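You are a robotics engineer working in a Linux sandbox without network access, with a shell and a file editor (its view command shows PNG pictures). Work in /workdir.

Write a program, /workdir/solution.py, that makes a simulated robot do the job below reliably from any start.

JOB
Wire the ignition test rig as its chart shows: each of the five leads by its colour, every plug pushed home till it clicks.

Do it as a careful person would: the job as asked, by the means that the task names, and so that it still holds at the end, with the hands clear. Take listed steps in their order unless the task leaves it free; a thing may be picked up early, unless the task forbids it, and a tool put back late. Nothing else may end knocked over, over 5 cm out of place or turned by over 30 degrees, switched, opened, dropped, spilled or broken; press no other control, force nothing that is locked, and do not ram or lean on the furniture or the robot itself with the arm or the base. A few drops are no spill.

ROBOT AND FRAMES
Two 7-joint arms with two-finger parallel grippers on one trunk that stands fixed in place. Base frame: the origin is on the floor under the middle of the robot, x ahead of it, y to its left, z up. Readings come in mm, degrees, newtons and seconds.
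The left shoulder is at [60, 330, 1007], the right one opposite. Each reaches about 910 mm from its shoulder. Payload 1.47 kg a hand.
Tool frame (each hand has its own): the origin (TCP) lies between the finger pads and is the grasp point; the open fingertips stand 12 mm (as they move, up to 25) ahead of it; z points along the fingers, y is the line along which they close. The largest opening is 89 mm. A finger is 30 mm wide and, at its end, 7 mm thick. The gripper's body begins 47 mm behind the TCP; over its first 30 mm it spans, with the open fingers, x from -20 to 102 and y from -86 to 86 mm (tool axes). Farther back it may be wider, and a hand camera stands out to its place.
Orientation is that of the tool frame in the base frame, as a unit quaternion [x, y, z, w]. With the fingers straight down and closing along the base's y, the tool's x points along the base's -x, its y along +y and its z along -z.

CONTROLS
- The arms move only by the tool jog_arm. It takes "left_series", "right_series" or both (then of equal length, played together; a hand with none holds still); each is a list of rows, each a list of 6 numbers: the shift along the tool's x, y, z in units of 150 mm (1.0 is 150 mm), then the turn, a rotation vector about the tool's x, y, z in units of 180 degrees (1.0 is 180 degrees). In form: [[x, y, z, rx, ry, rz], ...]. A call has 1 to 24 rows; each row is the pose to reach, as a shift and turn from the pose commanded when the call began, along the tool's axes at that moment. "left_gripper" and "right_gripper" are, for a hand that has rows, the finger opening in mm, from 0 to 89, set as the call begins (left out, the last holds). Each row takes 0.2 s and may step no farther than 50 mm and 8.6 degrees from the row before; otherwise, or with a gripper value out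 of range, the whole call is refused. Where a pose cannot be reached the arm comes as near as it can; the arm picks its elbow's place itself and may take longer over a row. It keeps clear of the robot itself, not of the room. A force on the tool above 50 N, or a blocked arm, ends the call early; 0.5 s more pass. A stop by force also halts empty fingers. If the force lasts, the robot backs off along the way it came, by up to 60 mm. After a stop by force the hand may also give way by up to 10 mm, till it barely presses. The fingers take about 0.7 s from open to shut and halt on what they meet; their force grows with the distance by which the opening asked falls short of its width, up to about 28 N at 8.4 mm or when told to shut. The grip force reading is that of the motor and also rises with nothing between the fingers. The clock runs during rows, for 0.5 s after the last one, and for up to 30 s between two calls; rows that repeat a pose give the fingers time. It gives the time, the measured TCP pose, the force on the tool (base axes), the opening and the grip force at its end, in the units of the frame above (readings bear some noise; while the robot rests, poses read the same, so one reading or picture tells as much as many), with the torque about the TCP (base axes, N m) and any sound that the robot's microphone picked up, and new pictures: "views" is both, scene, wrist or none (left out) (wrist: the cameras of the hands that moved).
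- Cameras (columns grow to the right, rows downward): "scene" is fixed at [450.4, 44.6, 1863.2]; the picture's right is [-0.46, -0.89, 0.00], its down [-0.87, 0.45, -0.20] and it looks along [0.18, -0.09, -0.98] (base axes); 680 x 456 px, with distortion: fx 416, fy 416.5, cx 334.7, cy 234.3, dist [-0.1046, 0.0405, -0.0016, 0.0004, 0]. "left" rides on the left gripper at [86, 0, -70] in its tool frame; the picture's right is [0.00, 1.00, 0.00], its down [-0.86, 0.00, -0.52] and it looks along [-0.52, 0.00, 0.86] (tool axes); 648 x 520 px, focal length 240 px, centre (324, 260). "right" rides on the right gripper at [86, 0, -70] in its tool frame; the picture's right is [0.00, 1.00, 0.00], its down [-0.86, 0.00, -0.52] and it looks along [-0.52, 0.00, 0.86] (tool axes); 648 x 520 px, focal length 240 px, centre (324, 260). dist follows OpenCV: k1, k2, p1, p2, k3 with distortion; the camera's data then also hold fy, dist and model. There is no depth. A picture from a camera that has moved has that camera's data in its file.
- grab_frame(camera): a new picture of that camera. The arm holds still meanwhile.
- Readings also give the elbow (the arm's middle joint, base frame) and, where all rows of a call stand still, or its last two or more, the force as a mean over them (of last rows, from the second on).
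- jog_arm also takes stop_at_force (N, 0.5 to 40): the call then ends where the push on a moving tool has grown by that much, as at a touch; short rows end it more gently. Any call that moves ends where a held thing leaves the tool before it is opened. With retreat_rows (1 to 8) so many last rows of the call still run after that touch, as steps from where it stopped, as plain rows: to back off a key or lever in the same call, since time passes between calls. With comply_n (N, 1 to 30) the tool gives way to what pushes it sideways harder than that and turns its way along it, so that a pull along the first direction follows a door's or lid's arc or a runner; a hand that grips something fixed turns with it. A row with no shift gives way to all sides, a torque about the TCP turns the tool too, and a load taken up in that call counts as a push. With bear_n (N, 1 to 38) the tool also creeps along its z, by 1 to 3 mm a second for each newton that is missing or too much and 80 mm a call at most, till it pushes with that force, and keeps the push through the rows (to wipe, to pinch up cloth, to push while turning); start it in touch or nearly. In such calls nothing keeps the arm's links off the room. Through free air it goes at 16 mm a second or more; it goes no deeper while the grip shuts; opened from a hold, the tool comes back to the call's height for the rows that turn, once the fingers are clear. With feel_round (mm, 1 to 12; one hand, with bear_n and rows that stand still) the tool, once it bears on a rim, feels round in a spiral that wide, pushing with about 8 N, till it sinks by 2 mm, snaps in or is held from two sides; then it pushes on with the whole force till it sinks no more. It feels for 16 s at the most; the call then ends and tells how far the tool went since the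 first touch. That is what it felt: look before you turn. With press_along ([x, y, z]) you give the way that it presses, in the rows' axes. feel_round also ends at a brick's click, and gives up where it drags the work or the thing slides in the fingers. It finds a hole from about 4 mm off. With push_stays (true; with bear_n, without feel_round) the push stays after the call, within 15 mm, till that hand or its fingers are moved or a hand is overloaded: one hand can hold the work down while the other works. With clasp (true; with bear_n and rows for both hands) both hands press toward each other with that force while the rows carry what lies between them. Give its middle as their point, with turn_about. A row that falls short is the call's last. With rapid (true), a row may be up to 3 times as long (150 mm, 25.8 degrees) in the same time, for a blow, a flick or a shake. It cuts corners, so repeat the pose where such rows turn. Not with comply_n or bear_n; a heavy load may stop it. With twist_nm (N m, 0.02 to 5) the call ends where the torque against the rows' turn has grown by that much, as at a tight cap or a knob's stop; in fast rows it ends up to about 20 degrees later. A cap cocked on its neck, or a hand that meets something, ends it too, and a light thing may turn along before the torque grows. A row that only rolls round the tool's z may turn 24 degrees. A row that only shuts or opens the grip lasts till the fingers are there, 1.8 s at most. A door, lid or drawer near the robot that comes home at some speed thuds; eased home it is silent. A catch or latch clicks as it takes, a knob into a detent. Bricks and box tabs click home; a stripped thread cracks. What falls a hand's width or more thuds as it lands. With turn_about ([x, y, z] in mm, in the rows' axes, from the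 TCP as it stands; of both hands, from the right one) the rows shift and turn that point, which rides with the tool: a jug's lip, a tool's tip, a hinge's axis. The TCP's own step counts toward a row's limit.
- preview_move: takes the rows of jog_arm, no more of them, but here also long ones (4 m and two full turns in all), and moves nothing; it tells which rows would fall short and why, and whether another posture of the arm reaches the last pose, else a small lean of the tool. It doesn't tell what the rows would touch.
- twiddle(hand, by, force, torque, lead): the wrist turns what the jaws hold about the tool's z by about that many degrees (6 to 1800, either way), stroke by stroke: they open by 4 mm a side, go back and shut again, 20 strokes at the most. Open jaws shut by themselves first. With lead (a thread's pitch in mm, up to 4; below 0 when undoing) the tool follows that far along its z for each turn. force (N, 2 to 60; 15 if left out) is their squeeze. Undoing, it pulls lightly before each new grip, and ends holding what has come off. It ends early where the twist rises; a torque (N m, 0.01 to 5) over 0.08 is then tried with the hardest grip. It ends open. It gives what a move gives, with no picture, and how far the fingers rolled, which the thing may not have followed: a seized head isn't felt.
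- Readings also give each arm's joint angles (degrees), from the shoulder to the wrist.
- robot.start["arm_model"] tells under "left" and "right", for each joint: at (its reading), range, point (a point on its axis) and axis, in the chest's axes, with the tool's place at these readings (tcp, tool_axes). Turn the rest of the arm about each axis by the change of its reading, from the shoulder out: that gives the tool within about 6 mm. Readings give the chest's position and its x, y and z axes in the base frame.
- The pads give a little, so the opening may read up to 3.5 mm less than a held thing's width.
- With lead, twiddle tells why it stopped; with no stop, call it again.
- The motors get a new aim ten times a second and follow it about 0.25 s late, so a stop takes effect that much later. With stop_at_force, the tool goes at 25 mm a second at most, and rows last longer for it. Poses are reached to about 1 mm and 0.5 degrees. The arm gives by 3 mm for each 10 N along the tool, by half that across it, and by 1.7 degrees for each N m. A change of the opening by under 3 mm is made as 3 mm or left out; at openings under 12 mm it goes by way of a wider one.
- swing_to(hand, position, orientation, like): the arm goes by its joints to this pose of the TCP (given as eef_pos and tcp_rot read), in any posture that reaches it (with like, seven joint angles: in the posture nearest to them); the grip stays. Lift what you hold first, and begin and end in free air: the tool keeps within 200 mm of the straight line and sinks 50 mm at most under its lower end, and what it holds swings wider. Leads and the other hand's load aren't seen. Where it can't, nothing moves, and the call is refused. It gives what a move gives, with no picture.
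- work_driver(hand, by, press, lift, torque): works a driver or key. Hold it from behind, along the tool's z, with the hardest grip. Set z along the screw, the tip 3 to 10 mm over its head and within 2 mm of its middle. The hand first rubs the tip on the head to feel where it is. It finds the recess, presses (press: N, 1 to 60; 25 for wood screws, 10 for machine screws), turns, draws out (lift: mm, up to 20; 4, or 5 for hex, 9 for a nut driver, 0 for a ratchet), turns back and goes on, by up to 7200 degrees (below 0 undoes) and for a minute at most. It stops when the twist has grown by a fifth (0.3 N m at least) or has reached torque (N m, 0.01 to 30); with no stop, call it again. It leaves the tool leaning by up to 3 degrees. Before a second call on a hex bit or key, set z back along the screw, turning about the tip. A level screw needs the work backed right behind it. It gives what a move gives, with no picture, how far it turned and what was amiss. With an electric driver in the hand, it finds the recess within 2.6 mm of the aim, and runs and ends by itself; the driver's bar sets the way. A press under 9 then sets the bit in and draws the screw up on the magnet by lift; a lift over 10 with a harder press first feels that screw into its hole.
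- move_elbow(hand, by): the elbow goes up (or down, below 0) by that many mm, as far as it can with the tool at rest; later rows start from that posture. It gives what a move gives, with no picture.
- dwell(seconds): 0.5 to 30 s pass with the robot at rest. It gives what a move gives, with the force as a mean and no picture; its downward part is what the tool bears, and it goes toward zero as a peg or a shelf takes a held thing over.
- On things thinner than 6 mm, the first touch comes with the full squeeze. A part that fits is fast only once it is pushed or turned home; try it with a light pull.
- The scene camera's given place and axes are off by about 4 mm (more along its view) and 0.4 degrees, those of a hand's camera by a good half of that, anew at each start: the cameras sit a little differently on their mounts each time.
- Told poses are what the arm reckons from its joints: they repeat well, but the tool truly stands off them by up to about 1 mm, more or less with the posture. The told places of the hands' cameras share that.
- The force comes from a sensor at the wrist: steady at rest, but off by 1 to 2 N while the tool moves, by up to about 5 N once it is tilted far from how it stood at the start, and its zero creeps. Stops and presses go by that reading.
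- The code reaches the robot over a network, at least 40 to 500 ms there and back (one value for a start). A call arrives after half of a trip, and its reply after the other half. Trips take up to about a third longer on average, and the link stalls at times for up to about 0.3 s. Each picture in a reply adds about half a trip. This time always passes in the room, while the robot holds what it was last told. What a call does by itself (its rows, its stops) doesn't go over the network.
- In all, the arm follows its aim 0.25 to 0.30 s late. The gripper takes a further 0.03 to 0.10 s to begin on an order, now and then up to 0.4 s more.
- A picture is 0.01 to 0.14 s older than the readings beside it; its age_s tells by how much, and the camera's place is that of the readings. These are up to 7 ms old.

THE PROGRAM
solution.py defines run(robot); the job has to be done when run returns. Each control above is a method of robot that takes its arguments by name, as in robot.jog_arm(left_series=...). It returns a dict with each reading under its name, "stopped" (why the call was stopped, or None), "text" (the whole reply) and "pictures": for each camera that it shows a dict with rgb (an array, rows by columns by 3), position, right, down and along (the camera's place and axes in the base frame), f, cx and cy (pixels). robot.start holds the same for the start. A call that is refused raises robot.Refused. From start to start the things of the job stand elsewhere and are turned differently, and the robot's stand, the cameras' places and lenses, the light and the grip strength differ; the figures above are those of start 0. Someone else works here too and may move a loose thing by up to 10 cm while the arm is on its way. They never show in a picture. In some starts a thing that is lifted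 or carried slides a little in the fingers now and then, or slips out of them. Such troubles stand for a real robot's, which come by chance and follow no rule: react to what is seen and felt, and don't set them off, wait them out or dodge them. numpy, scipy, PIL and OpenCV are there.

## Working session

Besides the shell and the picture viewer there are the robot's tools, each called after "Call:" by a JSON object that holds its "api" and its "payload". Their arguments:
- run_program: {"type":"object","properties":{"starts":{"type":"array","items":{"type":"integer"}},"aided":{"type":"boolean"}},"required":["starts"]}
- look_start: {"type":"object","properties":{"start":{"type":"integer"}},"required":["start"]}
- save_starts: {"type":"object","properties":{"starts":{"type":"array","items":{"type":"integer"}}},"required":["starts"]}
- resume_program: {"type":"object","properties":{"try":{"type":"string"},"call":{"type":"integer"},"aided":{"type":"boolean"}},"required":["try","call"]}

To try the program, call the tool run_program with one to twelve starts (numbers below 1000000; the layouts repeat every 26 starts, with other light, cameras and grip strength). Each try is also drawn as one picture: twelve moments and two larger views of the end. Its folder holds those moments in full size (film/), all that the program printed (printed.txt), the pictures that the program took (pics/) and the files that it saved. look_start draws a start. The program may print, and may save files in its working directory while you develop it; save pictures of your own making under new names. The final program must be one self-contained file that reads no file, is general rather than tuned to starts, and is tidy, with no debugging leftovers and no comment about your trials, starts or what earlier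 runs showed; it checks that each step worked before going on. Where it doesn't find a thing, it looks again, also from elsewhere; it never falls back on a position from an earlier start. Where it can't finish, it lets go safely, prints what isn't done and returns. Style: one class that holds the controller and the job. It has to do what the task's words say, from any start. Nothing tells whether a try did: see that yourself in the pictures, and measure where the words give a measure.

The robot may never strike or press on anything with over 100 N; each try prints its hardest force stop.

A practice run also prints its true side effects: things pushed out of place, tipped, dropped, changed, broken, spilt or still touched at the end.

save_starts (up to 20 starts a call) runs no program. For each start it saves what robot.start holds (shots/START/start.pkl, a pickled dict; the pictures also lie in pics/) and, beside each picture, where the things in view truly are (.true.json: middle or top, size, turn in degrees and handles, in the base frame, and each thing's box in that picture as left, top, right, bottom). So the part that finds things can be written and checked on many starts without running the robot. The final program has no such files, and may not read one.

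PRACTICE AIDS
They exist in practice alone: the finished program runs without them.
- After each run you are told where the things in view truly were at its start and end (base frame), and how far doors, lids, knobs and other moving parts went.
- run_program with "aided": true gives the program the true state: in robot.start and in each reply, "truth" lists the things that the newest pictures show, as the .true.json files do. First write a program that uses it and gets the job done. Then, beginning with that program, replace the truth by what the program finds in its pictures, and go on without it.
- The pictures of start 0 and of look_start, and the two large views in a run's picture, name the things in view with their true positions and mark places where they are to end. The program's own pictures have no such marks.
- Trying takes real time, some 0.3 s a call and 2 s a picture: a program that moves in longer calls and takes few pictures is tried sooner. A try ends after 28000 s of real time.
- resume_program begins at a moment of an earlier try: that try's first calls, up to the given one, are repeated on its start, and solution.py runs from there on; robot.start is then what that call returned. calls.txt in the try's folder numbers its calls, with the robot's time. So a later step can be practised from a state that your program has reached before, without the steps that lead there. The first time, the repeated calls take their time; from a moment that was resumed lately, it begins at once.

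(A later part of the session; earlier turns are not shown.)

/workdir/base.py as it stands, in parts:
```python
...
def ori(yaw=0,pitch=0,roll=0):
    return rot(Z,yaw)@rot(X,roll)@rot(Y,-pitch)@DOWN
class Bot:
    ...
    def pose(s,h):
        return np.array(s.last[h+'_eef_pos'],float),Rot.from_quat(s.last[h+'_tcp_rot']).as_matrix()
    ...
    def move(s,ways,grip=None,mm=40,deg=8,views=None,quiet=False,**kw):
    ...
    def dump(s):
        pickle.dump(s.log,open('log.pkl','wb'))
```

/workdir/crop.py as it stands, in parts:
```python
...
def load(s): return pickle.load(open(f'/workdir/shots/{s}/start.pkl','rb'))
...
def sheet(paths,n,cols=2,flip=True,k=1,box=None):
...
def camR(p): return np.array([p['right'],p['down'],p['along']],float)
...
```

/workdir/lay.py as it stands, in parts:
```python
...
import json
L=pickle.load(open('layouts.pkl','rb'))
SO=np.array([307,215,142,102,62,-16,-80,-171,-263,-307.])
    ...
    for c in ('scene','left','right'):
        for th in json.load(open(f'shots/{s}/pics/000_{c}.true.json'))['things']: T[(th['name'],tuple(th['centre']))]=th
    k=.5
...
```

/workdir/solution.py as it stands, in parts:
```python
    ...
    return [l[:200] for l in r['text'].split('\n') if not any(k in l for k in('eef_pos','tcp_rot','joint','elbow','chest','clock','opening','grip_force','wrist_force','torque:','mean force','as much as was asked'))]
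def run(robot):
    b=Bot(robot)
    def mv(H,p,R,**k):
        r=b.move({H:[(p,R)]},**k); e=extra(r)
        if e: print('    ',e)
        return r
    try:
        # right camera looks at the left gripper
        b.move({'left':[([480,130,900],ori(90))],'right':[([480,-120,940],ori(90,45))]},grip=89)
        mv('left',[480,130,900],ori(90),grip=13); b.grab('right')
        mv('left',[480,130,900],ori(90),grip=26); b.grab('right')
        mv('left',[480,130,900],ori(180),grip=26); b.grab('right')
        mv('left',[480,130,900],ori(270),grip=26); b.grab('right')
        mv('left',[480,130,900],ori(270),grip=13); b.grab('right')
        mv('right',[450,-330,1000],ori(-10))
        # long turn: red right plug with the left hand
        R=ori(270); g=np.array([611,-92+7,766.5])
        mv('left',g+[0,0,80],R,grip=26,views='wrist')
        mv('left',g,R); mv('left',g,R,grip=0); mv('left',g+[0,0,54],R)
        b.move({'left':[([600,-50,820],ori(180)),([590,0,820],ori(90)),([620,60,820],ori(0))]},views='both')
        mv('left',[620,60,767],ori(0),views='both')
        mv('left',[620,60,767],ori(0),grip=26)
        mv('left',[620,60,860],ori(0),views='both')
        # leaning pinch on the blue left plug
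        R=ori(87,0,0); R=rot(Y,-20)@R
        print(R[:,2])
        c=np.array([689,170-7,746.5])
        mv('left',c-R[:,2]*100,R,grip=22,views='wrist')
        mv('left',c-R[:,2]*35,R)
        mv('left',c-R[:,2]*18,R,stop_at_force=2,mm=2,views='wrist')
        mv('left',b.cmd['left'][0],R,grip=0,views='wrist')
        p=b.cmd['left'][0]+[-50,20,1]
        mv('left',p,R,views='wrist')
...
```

View /workdir/v/a.png

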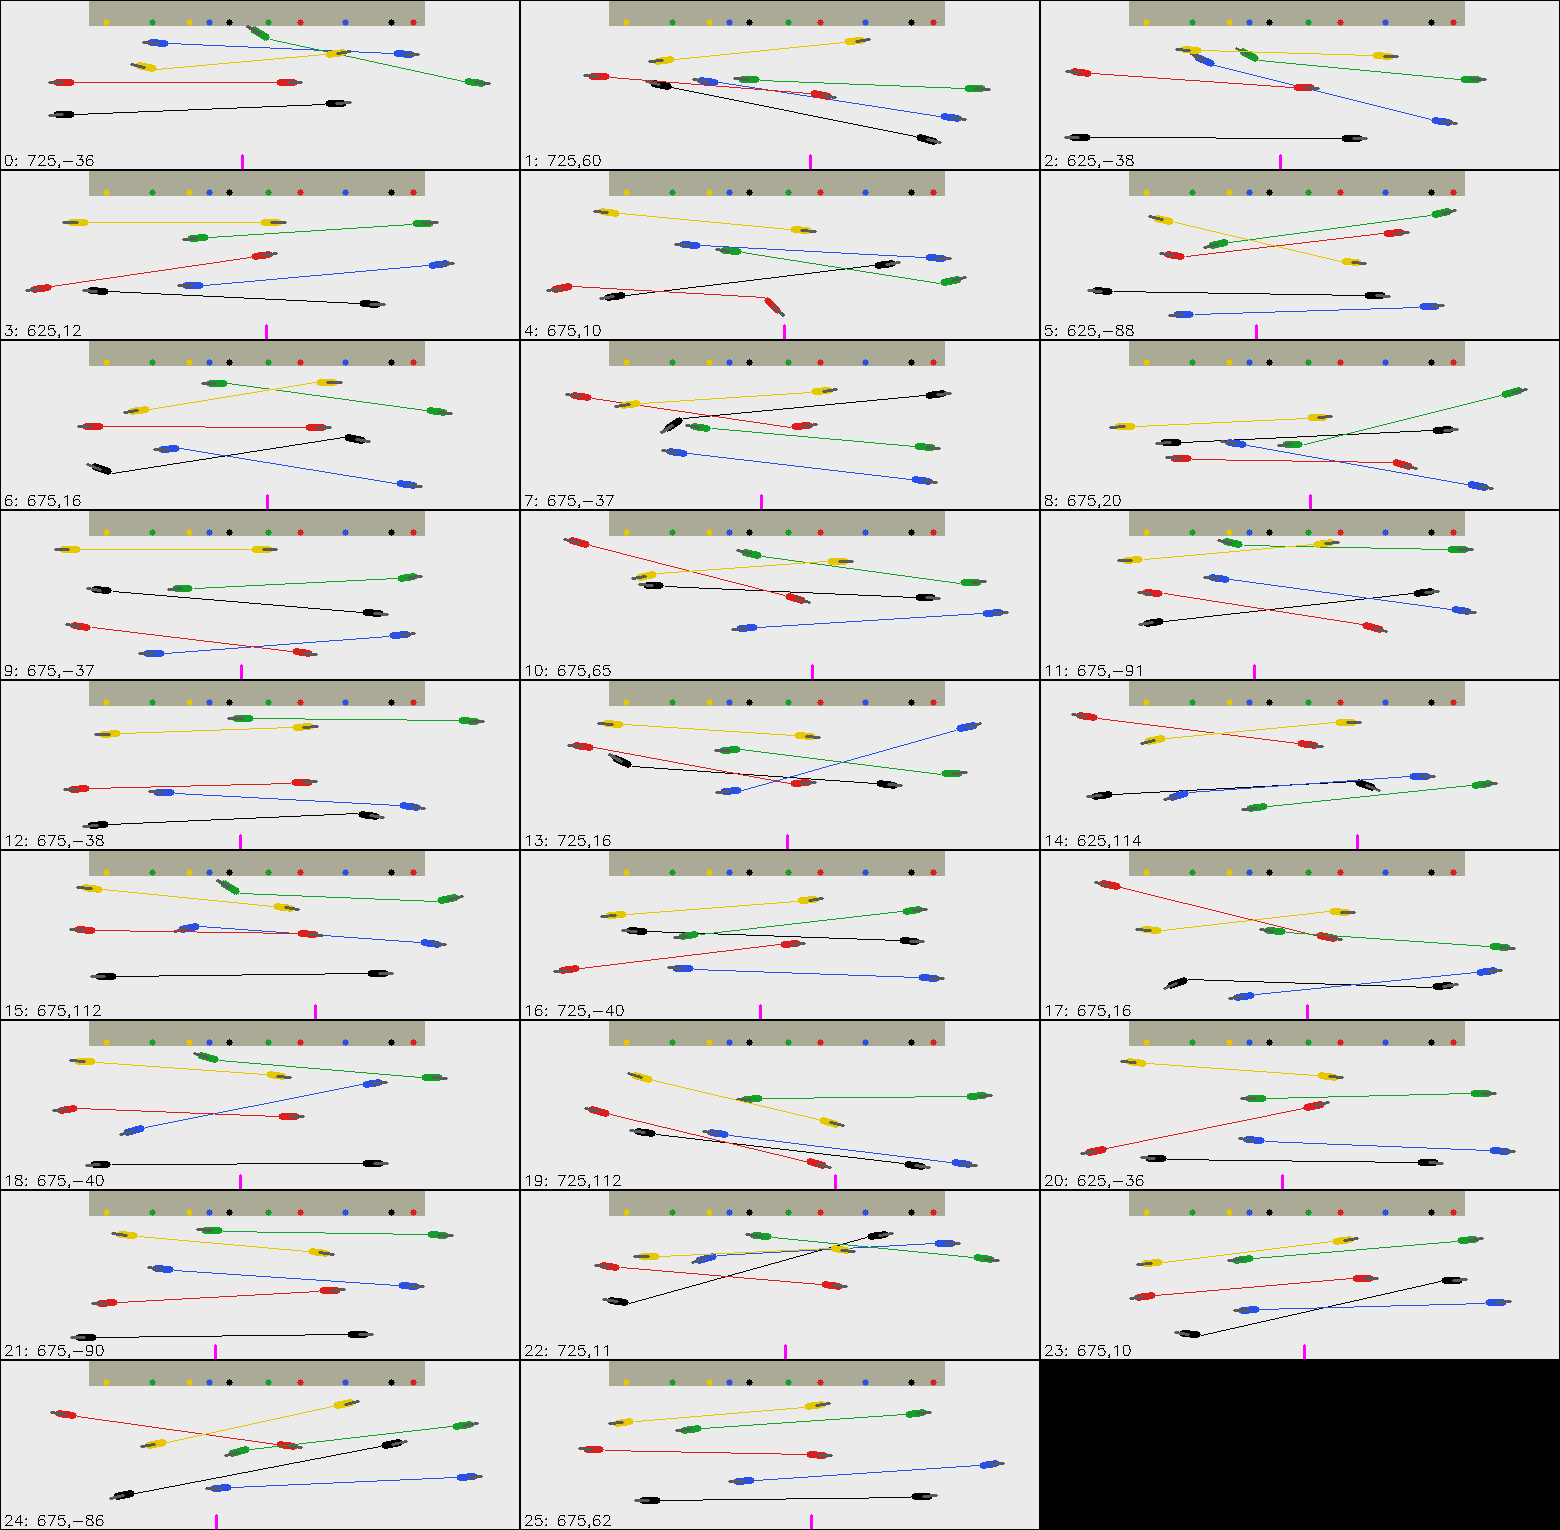

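```bash
cd /workdir; python -c "
from crop import *
import glob
sheet(['runs/003_start0/pics/014_left.png','runs/003_start0/pics/014_right.png'],'a',cols=2,k=1.5)
sheet([f'shots/{s}/pics/000_left.png' for s in range(1,13)],'b',cols=4,k=.75)
"
```

```text
(no output)
```

View /workdir/v/a.png

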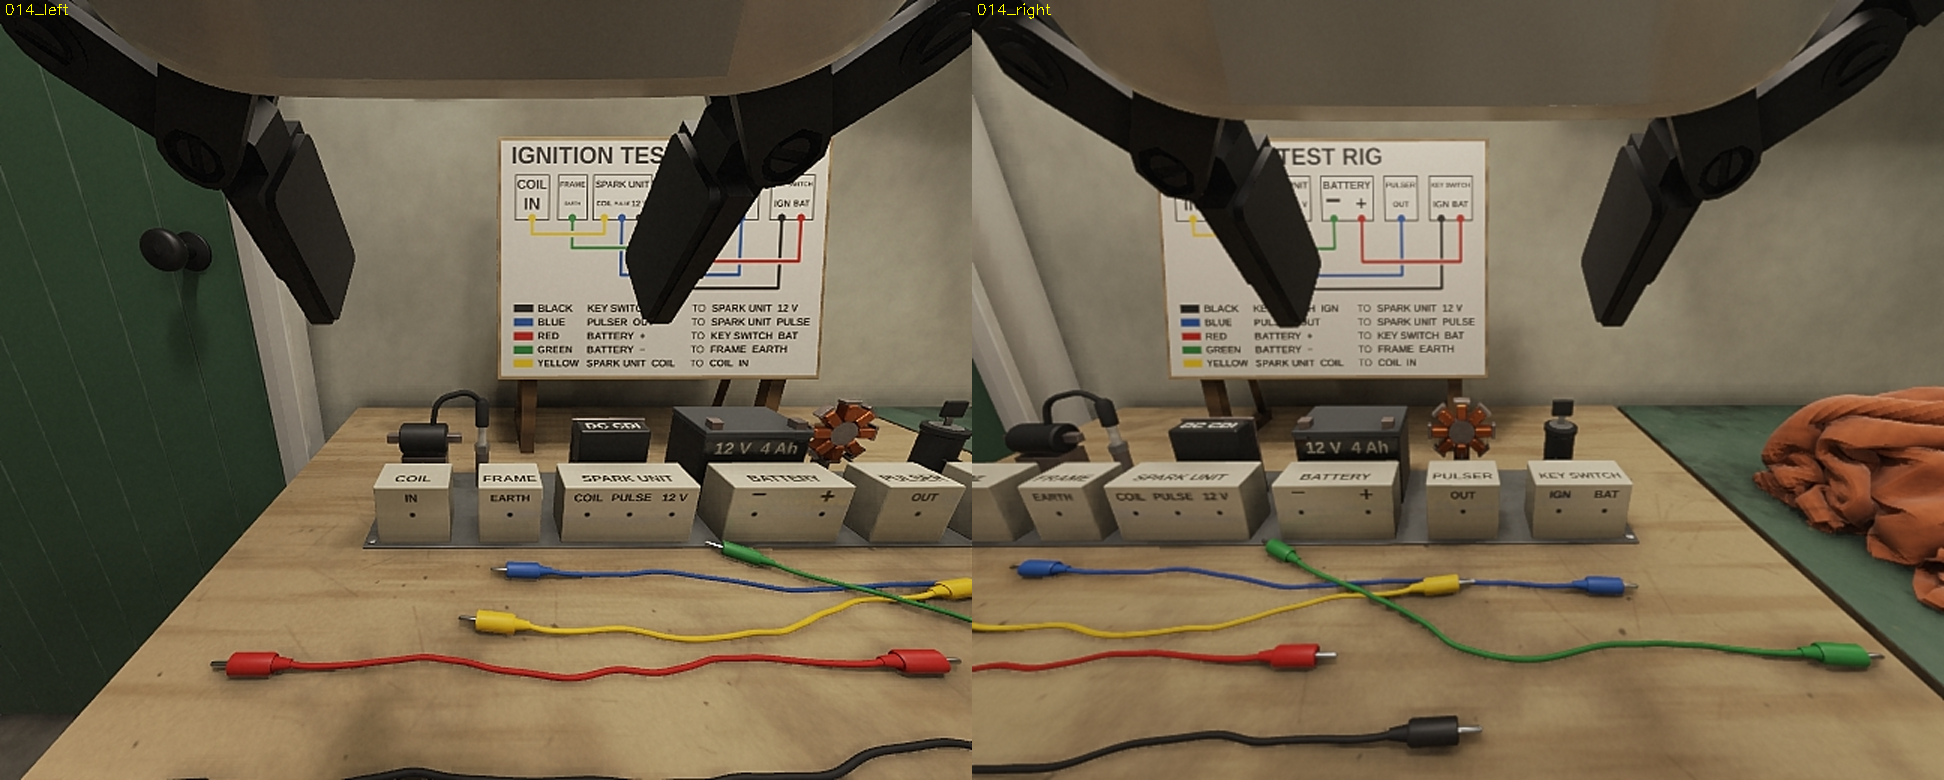

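View /workdir/v/b.png

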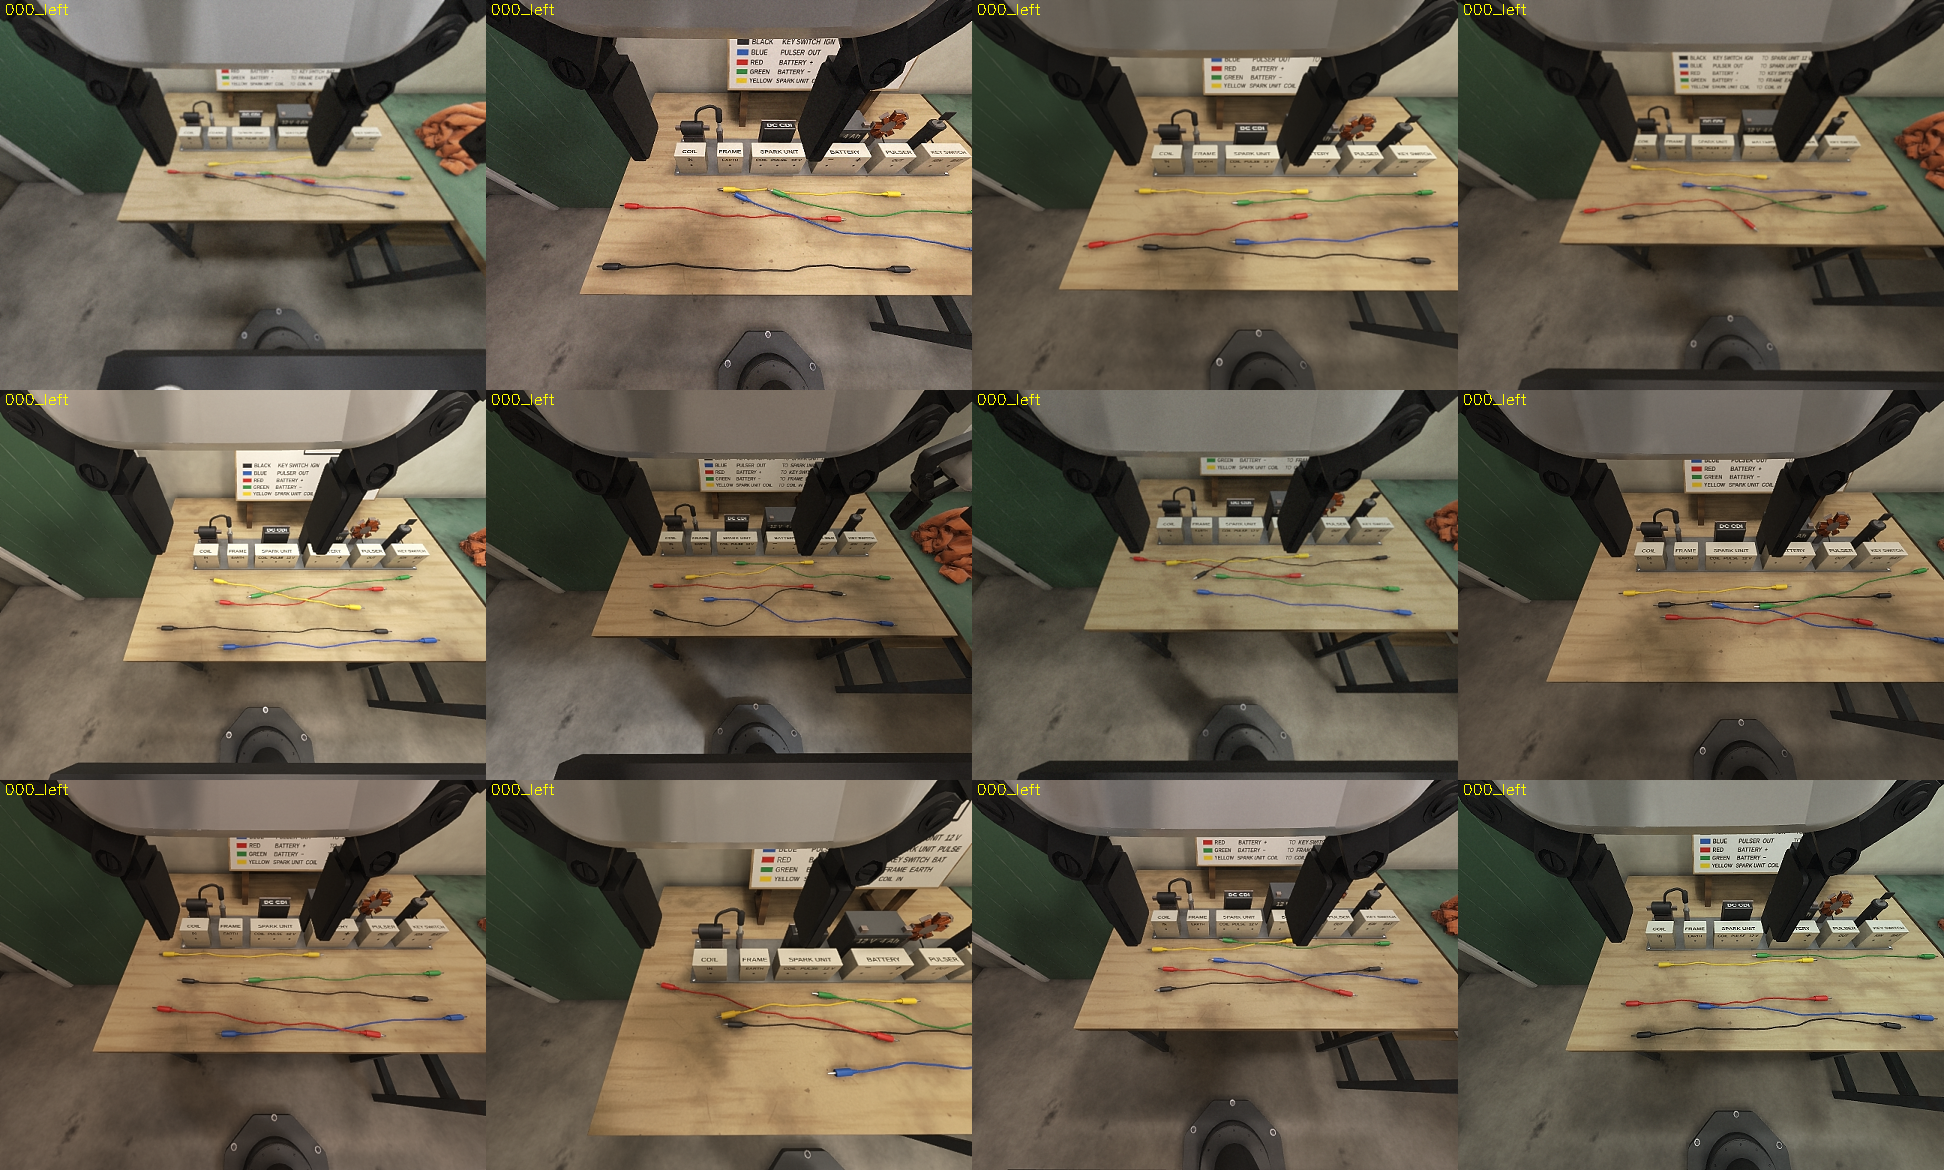

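```bash
cd /workdir; cat > m1.py <<'E'
from crop import *
from scipy.spatial.transform import Rotation as Rot
np.set_printoptions(precision=1,suppress=True,linewidth=200)
L=pickle.load(open('runs/003_start0/log.pkl','rb'))[-1]['pictures']
def ray(p,u,v):
    u=647-u/1.5; v=519-v/1.5
    d=camR(p).T@np.array([(u-p['cx'])/p['f'],(v-p['cy'])/p['f'],1]); return np.array(p['position']),d/np.linalg.norm(d)
def tri(a,b):
    A=0;B=0
    for o,d in (ray(L['left'],*a),ray(L['right'],b[0]-972,b[1])):
        M=np.eye(3)-np.outer(d,d); A=A+M; B=B+M@o
    return np.linalg.solve(A,B)
print('yellow',tri((532,218),(1193,218)),'red',tri((801,217),(1460,218)))
print('corners',tri((500,378),(1171,378)),tri((819,378),(1486,378)),tri((831,138),(1488,140)))
print('table back right',tri((352,407),(985,410)))
for s in range(0,40):
    d=load(s)
    print(s,[ (np.array(d[h+'_eef_pos']),np.degrees((Rot.from_quat(d[h+'_tcp_rot'])*Rot.from_quat([0,1,0,0]).inv()).as_rotvec()),d['pictures'][h]['f']) for h in('left','right')])
print(load(0)['arm_model']['left'])
E
python m1.py
```

```text
yellow [ 950.1  140.6 1058.1] red [ 948.8 -204.9 1059. ]
corners [898.2 180.9 857.7] [ 893.8 -239.8  859.8] [ 978.5 -240.7 1154. ]
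table back right [834.5 358.2 839.3]
0 [(array([ 433.1,  163.4, 1068.2]), array([0., 0., 0.]), 239.6), (array([ 430.6, -170.5, 1062. ]), array([ 0. , -0.1,  0. ]), 239.6)]
1 [(array([ 339.9,  193.9, 1138.4]), array([0. , 0. , 0.1]), 239.6), (array([ 382.3,  -83.1, 1091.8]), array([0. , 0.1, 0.1]), 239.6)]
2 [(array([ 425.5,  181.3, 1043.2]), array([0., 0., 0.]), 239.6), (array([ 360.3, -153.5, 1112.4]), array([0., 0., 0.]), 239.6)]
3 [(array([ 415.6,  203.8, 1052.5]), array([0., 0., 0.]), 239.6), (array([ 446.2, -122.8, 1032.5]), array([0., 0., 0.]), 239.6)]
4 [(array([ 363.3,  145.4, 1111.2]), array([0., 0., 0.]), 239.6), (array([ 429.2, -174.9, 1056.9]), array([ 0.1, -0.1,  0. ]), 239.6)]
5 [(array([ 374.4,  114.8, 1127.7]), array([0.1, 0. , 0. ]), 239.6), (array([ 329.1, -212.8, 1134.3]), array([-0.1,  0. ,  0. ]), 239.6)]
6 [(array([ 365. ,  143. , 1135.1]), array([-0.1, -0.1,  0. ]), 239.6), (array([ 474.2, -133.6, 1057.7]), array([ 0.1, -0.1,  0. ]), 239.6)]
7 [(array([ 365.6,  140.4, 1081.5]), array([0., 0., 0.]), 239.6), (array([ 344.2, -185.9, 1102.3]), array([-0.1,  0.1,  0.1]), 239.6)]
8 [(array([ 420.5,  192. , 1071.1]), array([ 0. ,  0.1, -0.1]), 239.6), (array([ 444.5, -129.4, 1033. ]), array([ 0. ,  0. , -0.1]), 239.6)]
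9 [(array([ 439.4,  147.1, 1057.1]), array([0.1, 0. , 0.1]), 239.6), (array([ 421.2, -190.2, 1046.6]), array([0.1, 0. , 0. ]), 239.6)]
10 [(array([ 556.3,  333.1, 1030.6]), array([0.2, 0. , 0. ]), 239.6), (array([ 368.8, -133.5, 1114. ]), array([0., 0., 0.]), 239.6)]
11 [(array([ 383.3,   79. , 1077.4]), array([0. , 0. , 0.1]), 239.6), (array([ 440.1, -265.4, 1105.6]), array([-0.1,  0.1,  0. ]), 239.6)]
12 [(array([ 433.5,  162.2, 1074.6]), array([0. , 0. , 0.1]), 239.6), (array([ 410. , -215.1, 1058.6]), array([-0.2, -0.1,  0.1]), 239.6)]
13 [(array([ 341.1,  192.6, 1135.1]), array([0., 0., 0.]), 239.6), (array([ 377.5, -103.9, 1103.9]), array([0., 0., 0.]), 239.6)]
14 [(array([ 405.4,  336.7, 1073.6]), array([ 0. , -0.1, -0.1]), 239.6), (array([ 461.2,  -38.8, 1123.2]), array([0., 0., 0.]), 239.6)]
15 [(array([ 387.9,  252.4, 1130.6]), array([-0.3, -0.1,  0. ]), 239.6), (array([ 383.3,  -77.7, 1069.1]), array([0. , 0. , 0.1]), 239.6)]
16 [(array([ 421.2,  189.9, 1067.7]), array([ 0. ,  0.1, -0.1]), 239.6), (array([ 397.2, -236.1, 1082.4]), array([0. , 0. , 0.1]), 239.6)]
17 [(array([ 410.8,  213.8, 1092.7]), array([0. , 0.1, 0. ]), 239.6), (array([ 363.8, -144.5, 1129.8]), array([0.1, 0. , 0. ]), 239.6)]
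18 [(array([ 372.5,  120.9, 1077.3]), array([0., 0., 0.]), 239.6), (array([ 367.5, -135.4, 1120.4]), array([0., 0., 0.]), 239.6)]
19 [(array([ 391.6,  247.3, 1115.1]), array([ 0. , -0.1,  0.2]), 239.6), (array([ 374.2, -115.3, 1096.2]), array([0. , 0. , 0.1]), 239.6)]
20 [(array([ 419.9,  195.1, 1088.6]), array([0. , 0. , 0.1]), 239.6), (array([ 351.1, -173.3, 1096.3]), array([0.1, 0.1, 0. ]), 239.6)]
21 [(array([ 434. ,  161.6, 1065.2]), array([0. , 0. , 0.1]), 239.6), (array([ 333.4, -205.3, 1125.1]), array([0. , 0. , 0.1]), 239.6)]
22 [(array([ 342.5,  614. , 1080.9]), array([0., 0., 0.]), 239.6), (array([ 432.2, -166.5, 1034. ]), array([0., 0., 0.]), 239.6)]
23 [(array([ 362.3,  146.9, 1095.3]), array([ 0. ,  0.1, -0.1]), 239.6), (array([ 435. , -158.9, 1062. ]), array([ 0. , -0.1,  0. ]), 239.6)]
24 [(array([ 373.4,  118.4, 1082.9]), array([0. , 0. , 0.1]), 239.6), (array([ 416. , -203.1, 1029.5]), array([0. , 0. , 0.1]), 239.6)]
25 [(array([ 447.1,  303.6, 1052.6]), array([0., 0., 0.]), 239.6), (array([ 385.5,  -69.7, 1075.1]), array([0., 0., 0.]), 239.6)]
26 [(array([ 367. ,  136.3, 1103.6]), array([0., 0., 0.]), 239.6), (array([ 361.6, -150.2, 1130.8]), array([0. , 0. , 0.1]), 239.6)]
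27 [(array([ 343.2,  188.2, 1117.8]), array([0., 0., 0.]), 239.6), (array([ 436. , -153.7, 1030.5]), array([0. , 0. , 0.1]), 239.6)]
28 [(array([ 442.8,  135.7, 1035.7]), array([0. , 0. , 0.1]), 239.6), (array([ 422.7, -188.8, 1043.8]), array([ 0.1,  0.1, -0.1]), 239.6)]
29 [(array([ 425.9,  180.4, 1035.8]), array([0., 0., 0.]), 239.6), (array([ 443.3, -132.7, 1059.2]), array([ 0.1, -0.1,  0.1]), 239.6)]
30 [(array([ 400.8,  231.6, 1080.3]), array([ 0. , -0.1,  0.1]), 239.6), (array([ 376.1, -110.1, 1088.3]), array([0., 0., 0.]), 239.6)]
31 [(array([ 378.6,   99.9, 1071.4]), array([0., 0., 0.]), 239.6), (array([ 428. , -262.8, 1130.6]), array([ 0. ,  0. , -0.1]), 239.6)]
32 [(array([ 462.7,  209.7, 1073.2]), array([0.1, 0. , 0. ]), 239.6), (array([ 358.4, -156.9, 1091. ]), array([0., 0., 0.]), 239.6)]
33 [(array([ 377. ,  106.2, 1136.7]), array([ 0. , -0.1,  0. ]), 239.6), (array([ 422.4, -189. , 1039.7]), array([-0.1,  0. ,  0.1]), 239.6)]
34 [(array([ 397.2,  238. , 1069. ]), array([-0.1, -0.1,  0. ]), 239.6), (array([ 359.9, -153.5, 1130.6]), array([0., 0., 0.]), 239.6)]
35 [(array([ 439.6,  145.2, 1056. ]), array([0., 0., 0.]), 239.6), (array([ 366.8, -138.7, 1113.9]), array([-0.1,  0. , -0.1]), 239.6)]
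36 [(array([ 328. ,  215.2, 1125. ]), array([-0.2,  0.1,  0. ]), 239.6), (array([ 435.3, -157.5, 1061.8]), array([0. , 0.1, 0. ]), 239.6)]
37 [(array([ 449.7,  109.6, 1046.6]), array([0. , 0. , 0.1]), 239.6), (array([ 409.2, -217. , 1062.5]), array([ 0. , -0.1,  0. ]), 239.6)]
38 [(array([ 371.4,  125.7, 1109.9]), array([-0.1,  0. ,  0.3]), 239.6), (array([ 366.2, -138.4, 1084.3]), array([0. , 0. , 0.1]), 239.6)]
39 [(array([ 428.6,  175. , 1063.7]), array([0. , 0.1, 0. ]), 239.6), (array([ 445.2, -126.9, 1038.1]), array([0., 0., 0.]), 239.6)]
{'at': [39.68, -14.12, -13.61, 114.6, -3.34, 79.16, -152.89], 'range': [[-175.0, 175.0], [-116.0, 118.0], [-175.0, 175.0], [-3.0, 181.0], [-175.0, 175.0], [-95.0, 178.0], [-175.0, 175.0]], 'point': [[60.0, 330.0, 0.0], [60.0, 330.0, 0.0], [5.0, 375.6, 284.1], [51.0, 353.6, 296.6], [365.5, 197.8, 308.1], [365.5, 197.8, 308.1], [433.1, 163.1, 211.1]], 'axis': [[0.0, 0.0, -1.0], [0.6385, 0.7696, 0.0], [0.1878, -0.1558, -0.9698], [0.4449, 0.8938, -0.0574], [-0.8744, 0.4473, 0.1882], [0.4554, 0.8903, -0.0002], [0.0002, 0.0001, 1.0]], 'slides': [False, False, False, False, False, False, False], 'tcp': [433.1, 163.1, 61.3], 'tool_axes': [[-1.0, -0.0003, 0.0002], [-0.0003, 1.0, -0.0001], [-0.0002, -0.0001, -1.0]]}
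```

```bash
cd /workdir; cat > mk_collect.py <<'E'
from crop import *
import json
L=pickle.load(open('layouts.pkl','rb'))
tab={}
for s in range(40):
    (fx,cy,yaw),_=L[s%26]; fx=round((fx+2-25)/50)*50+25
    T={}
    for c in ('scene','left','right'):
        for th in json.load(open(f'shots/{s}/pics/000_{c}.true.json'))['things']: T[(th['name'],tuple(th['centre']))]=th
    P={}
    for (n,c),th in T.items():
        if 'lead' in n:
            u=np.unique(np.array(th['corners']),axis=0); o=[]
            for (n2,c2),t2 in T.items():
                if n2==n.split()[0]+' plug':
                    e=u[np.linalg.norm(u-c2,axis=1).argmin()]; d=np.array(c2)-e
                    o.append((c2[0],c2[1],round(float(np.degrees(np.arctan2(d[1],d[0]))))))
            P[n.split()[0]]=sorted(o,key=lambda t:-t[1])
    tab[tuple(np.round(load(s)['left_eef_pos']).astype(int).tolist())]=(s,fx,float(cy),P)
pickle.dump({v[0]:v[1:] for v in tab.values()},open('truth0.pkl','wb'))
open('solution.py','w').write(open('base.py').read()+'\nTAB='+repr(tab)+'''
def run(robot):
    b=Bot(robot)
    s,fx,cy,P=TAB[tuple(np.round(robot.start['left_eef_pos']).astype(int).tolist())]
    def both(x,dy,z,yaw,pitch,grip,c=cy):
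        w={'left':([x,c+dy,z],ori(yaw,pitch)),'right':([x,c-dy,z],ori(-yaw,pitch))}
        go(w,grip)
    def go(w,grip):
        b.move({h:[v] for h,v in w.items()},grip=grip,mm=48,deg=8.5,quiet=True)
        for h in w:
            if np.linalg.norm(b.pose(h)[0]-w[h][0])>6: print('SHORT',h,b.last['text'][-300:]); b.cmd[h]=b.pose(h)
        b.move({h:[b.cmd[h]] for h in w},views='wrist')
    both(480,170,930,0,25,89,0)
    both(fx-70,130,1100,0,55,89,cy*.5)
    both(fx-190,200,850,0,0,89)
    both(fx-70,200,840,0,20,89)
    both(fx-100,200,860,40,0,26)
    both(fx-85,200,950,10,0,0)
    for cl,cr in (('yellow','green'),('black','black'),('green','blue')):
        w={}
        for h,(x,y,a) in (('left',P[cl][0]),('right',P[cr][-1])):
            if (h=='left')!=(a>0): continue
            w[h]=([x-7*np.cos(np.radians(a)),y-7*np.sin(np.radians(a)),842],ori(a))
        if w: go(w,26)
''')
E
python mk_collect.py
```

```text
(no output)
```

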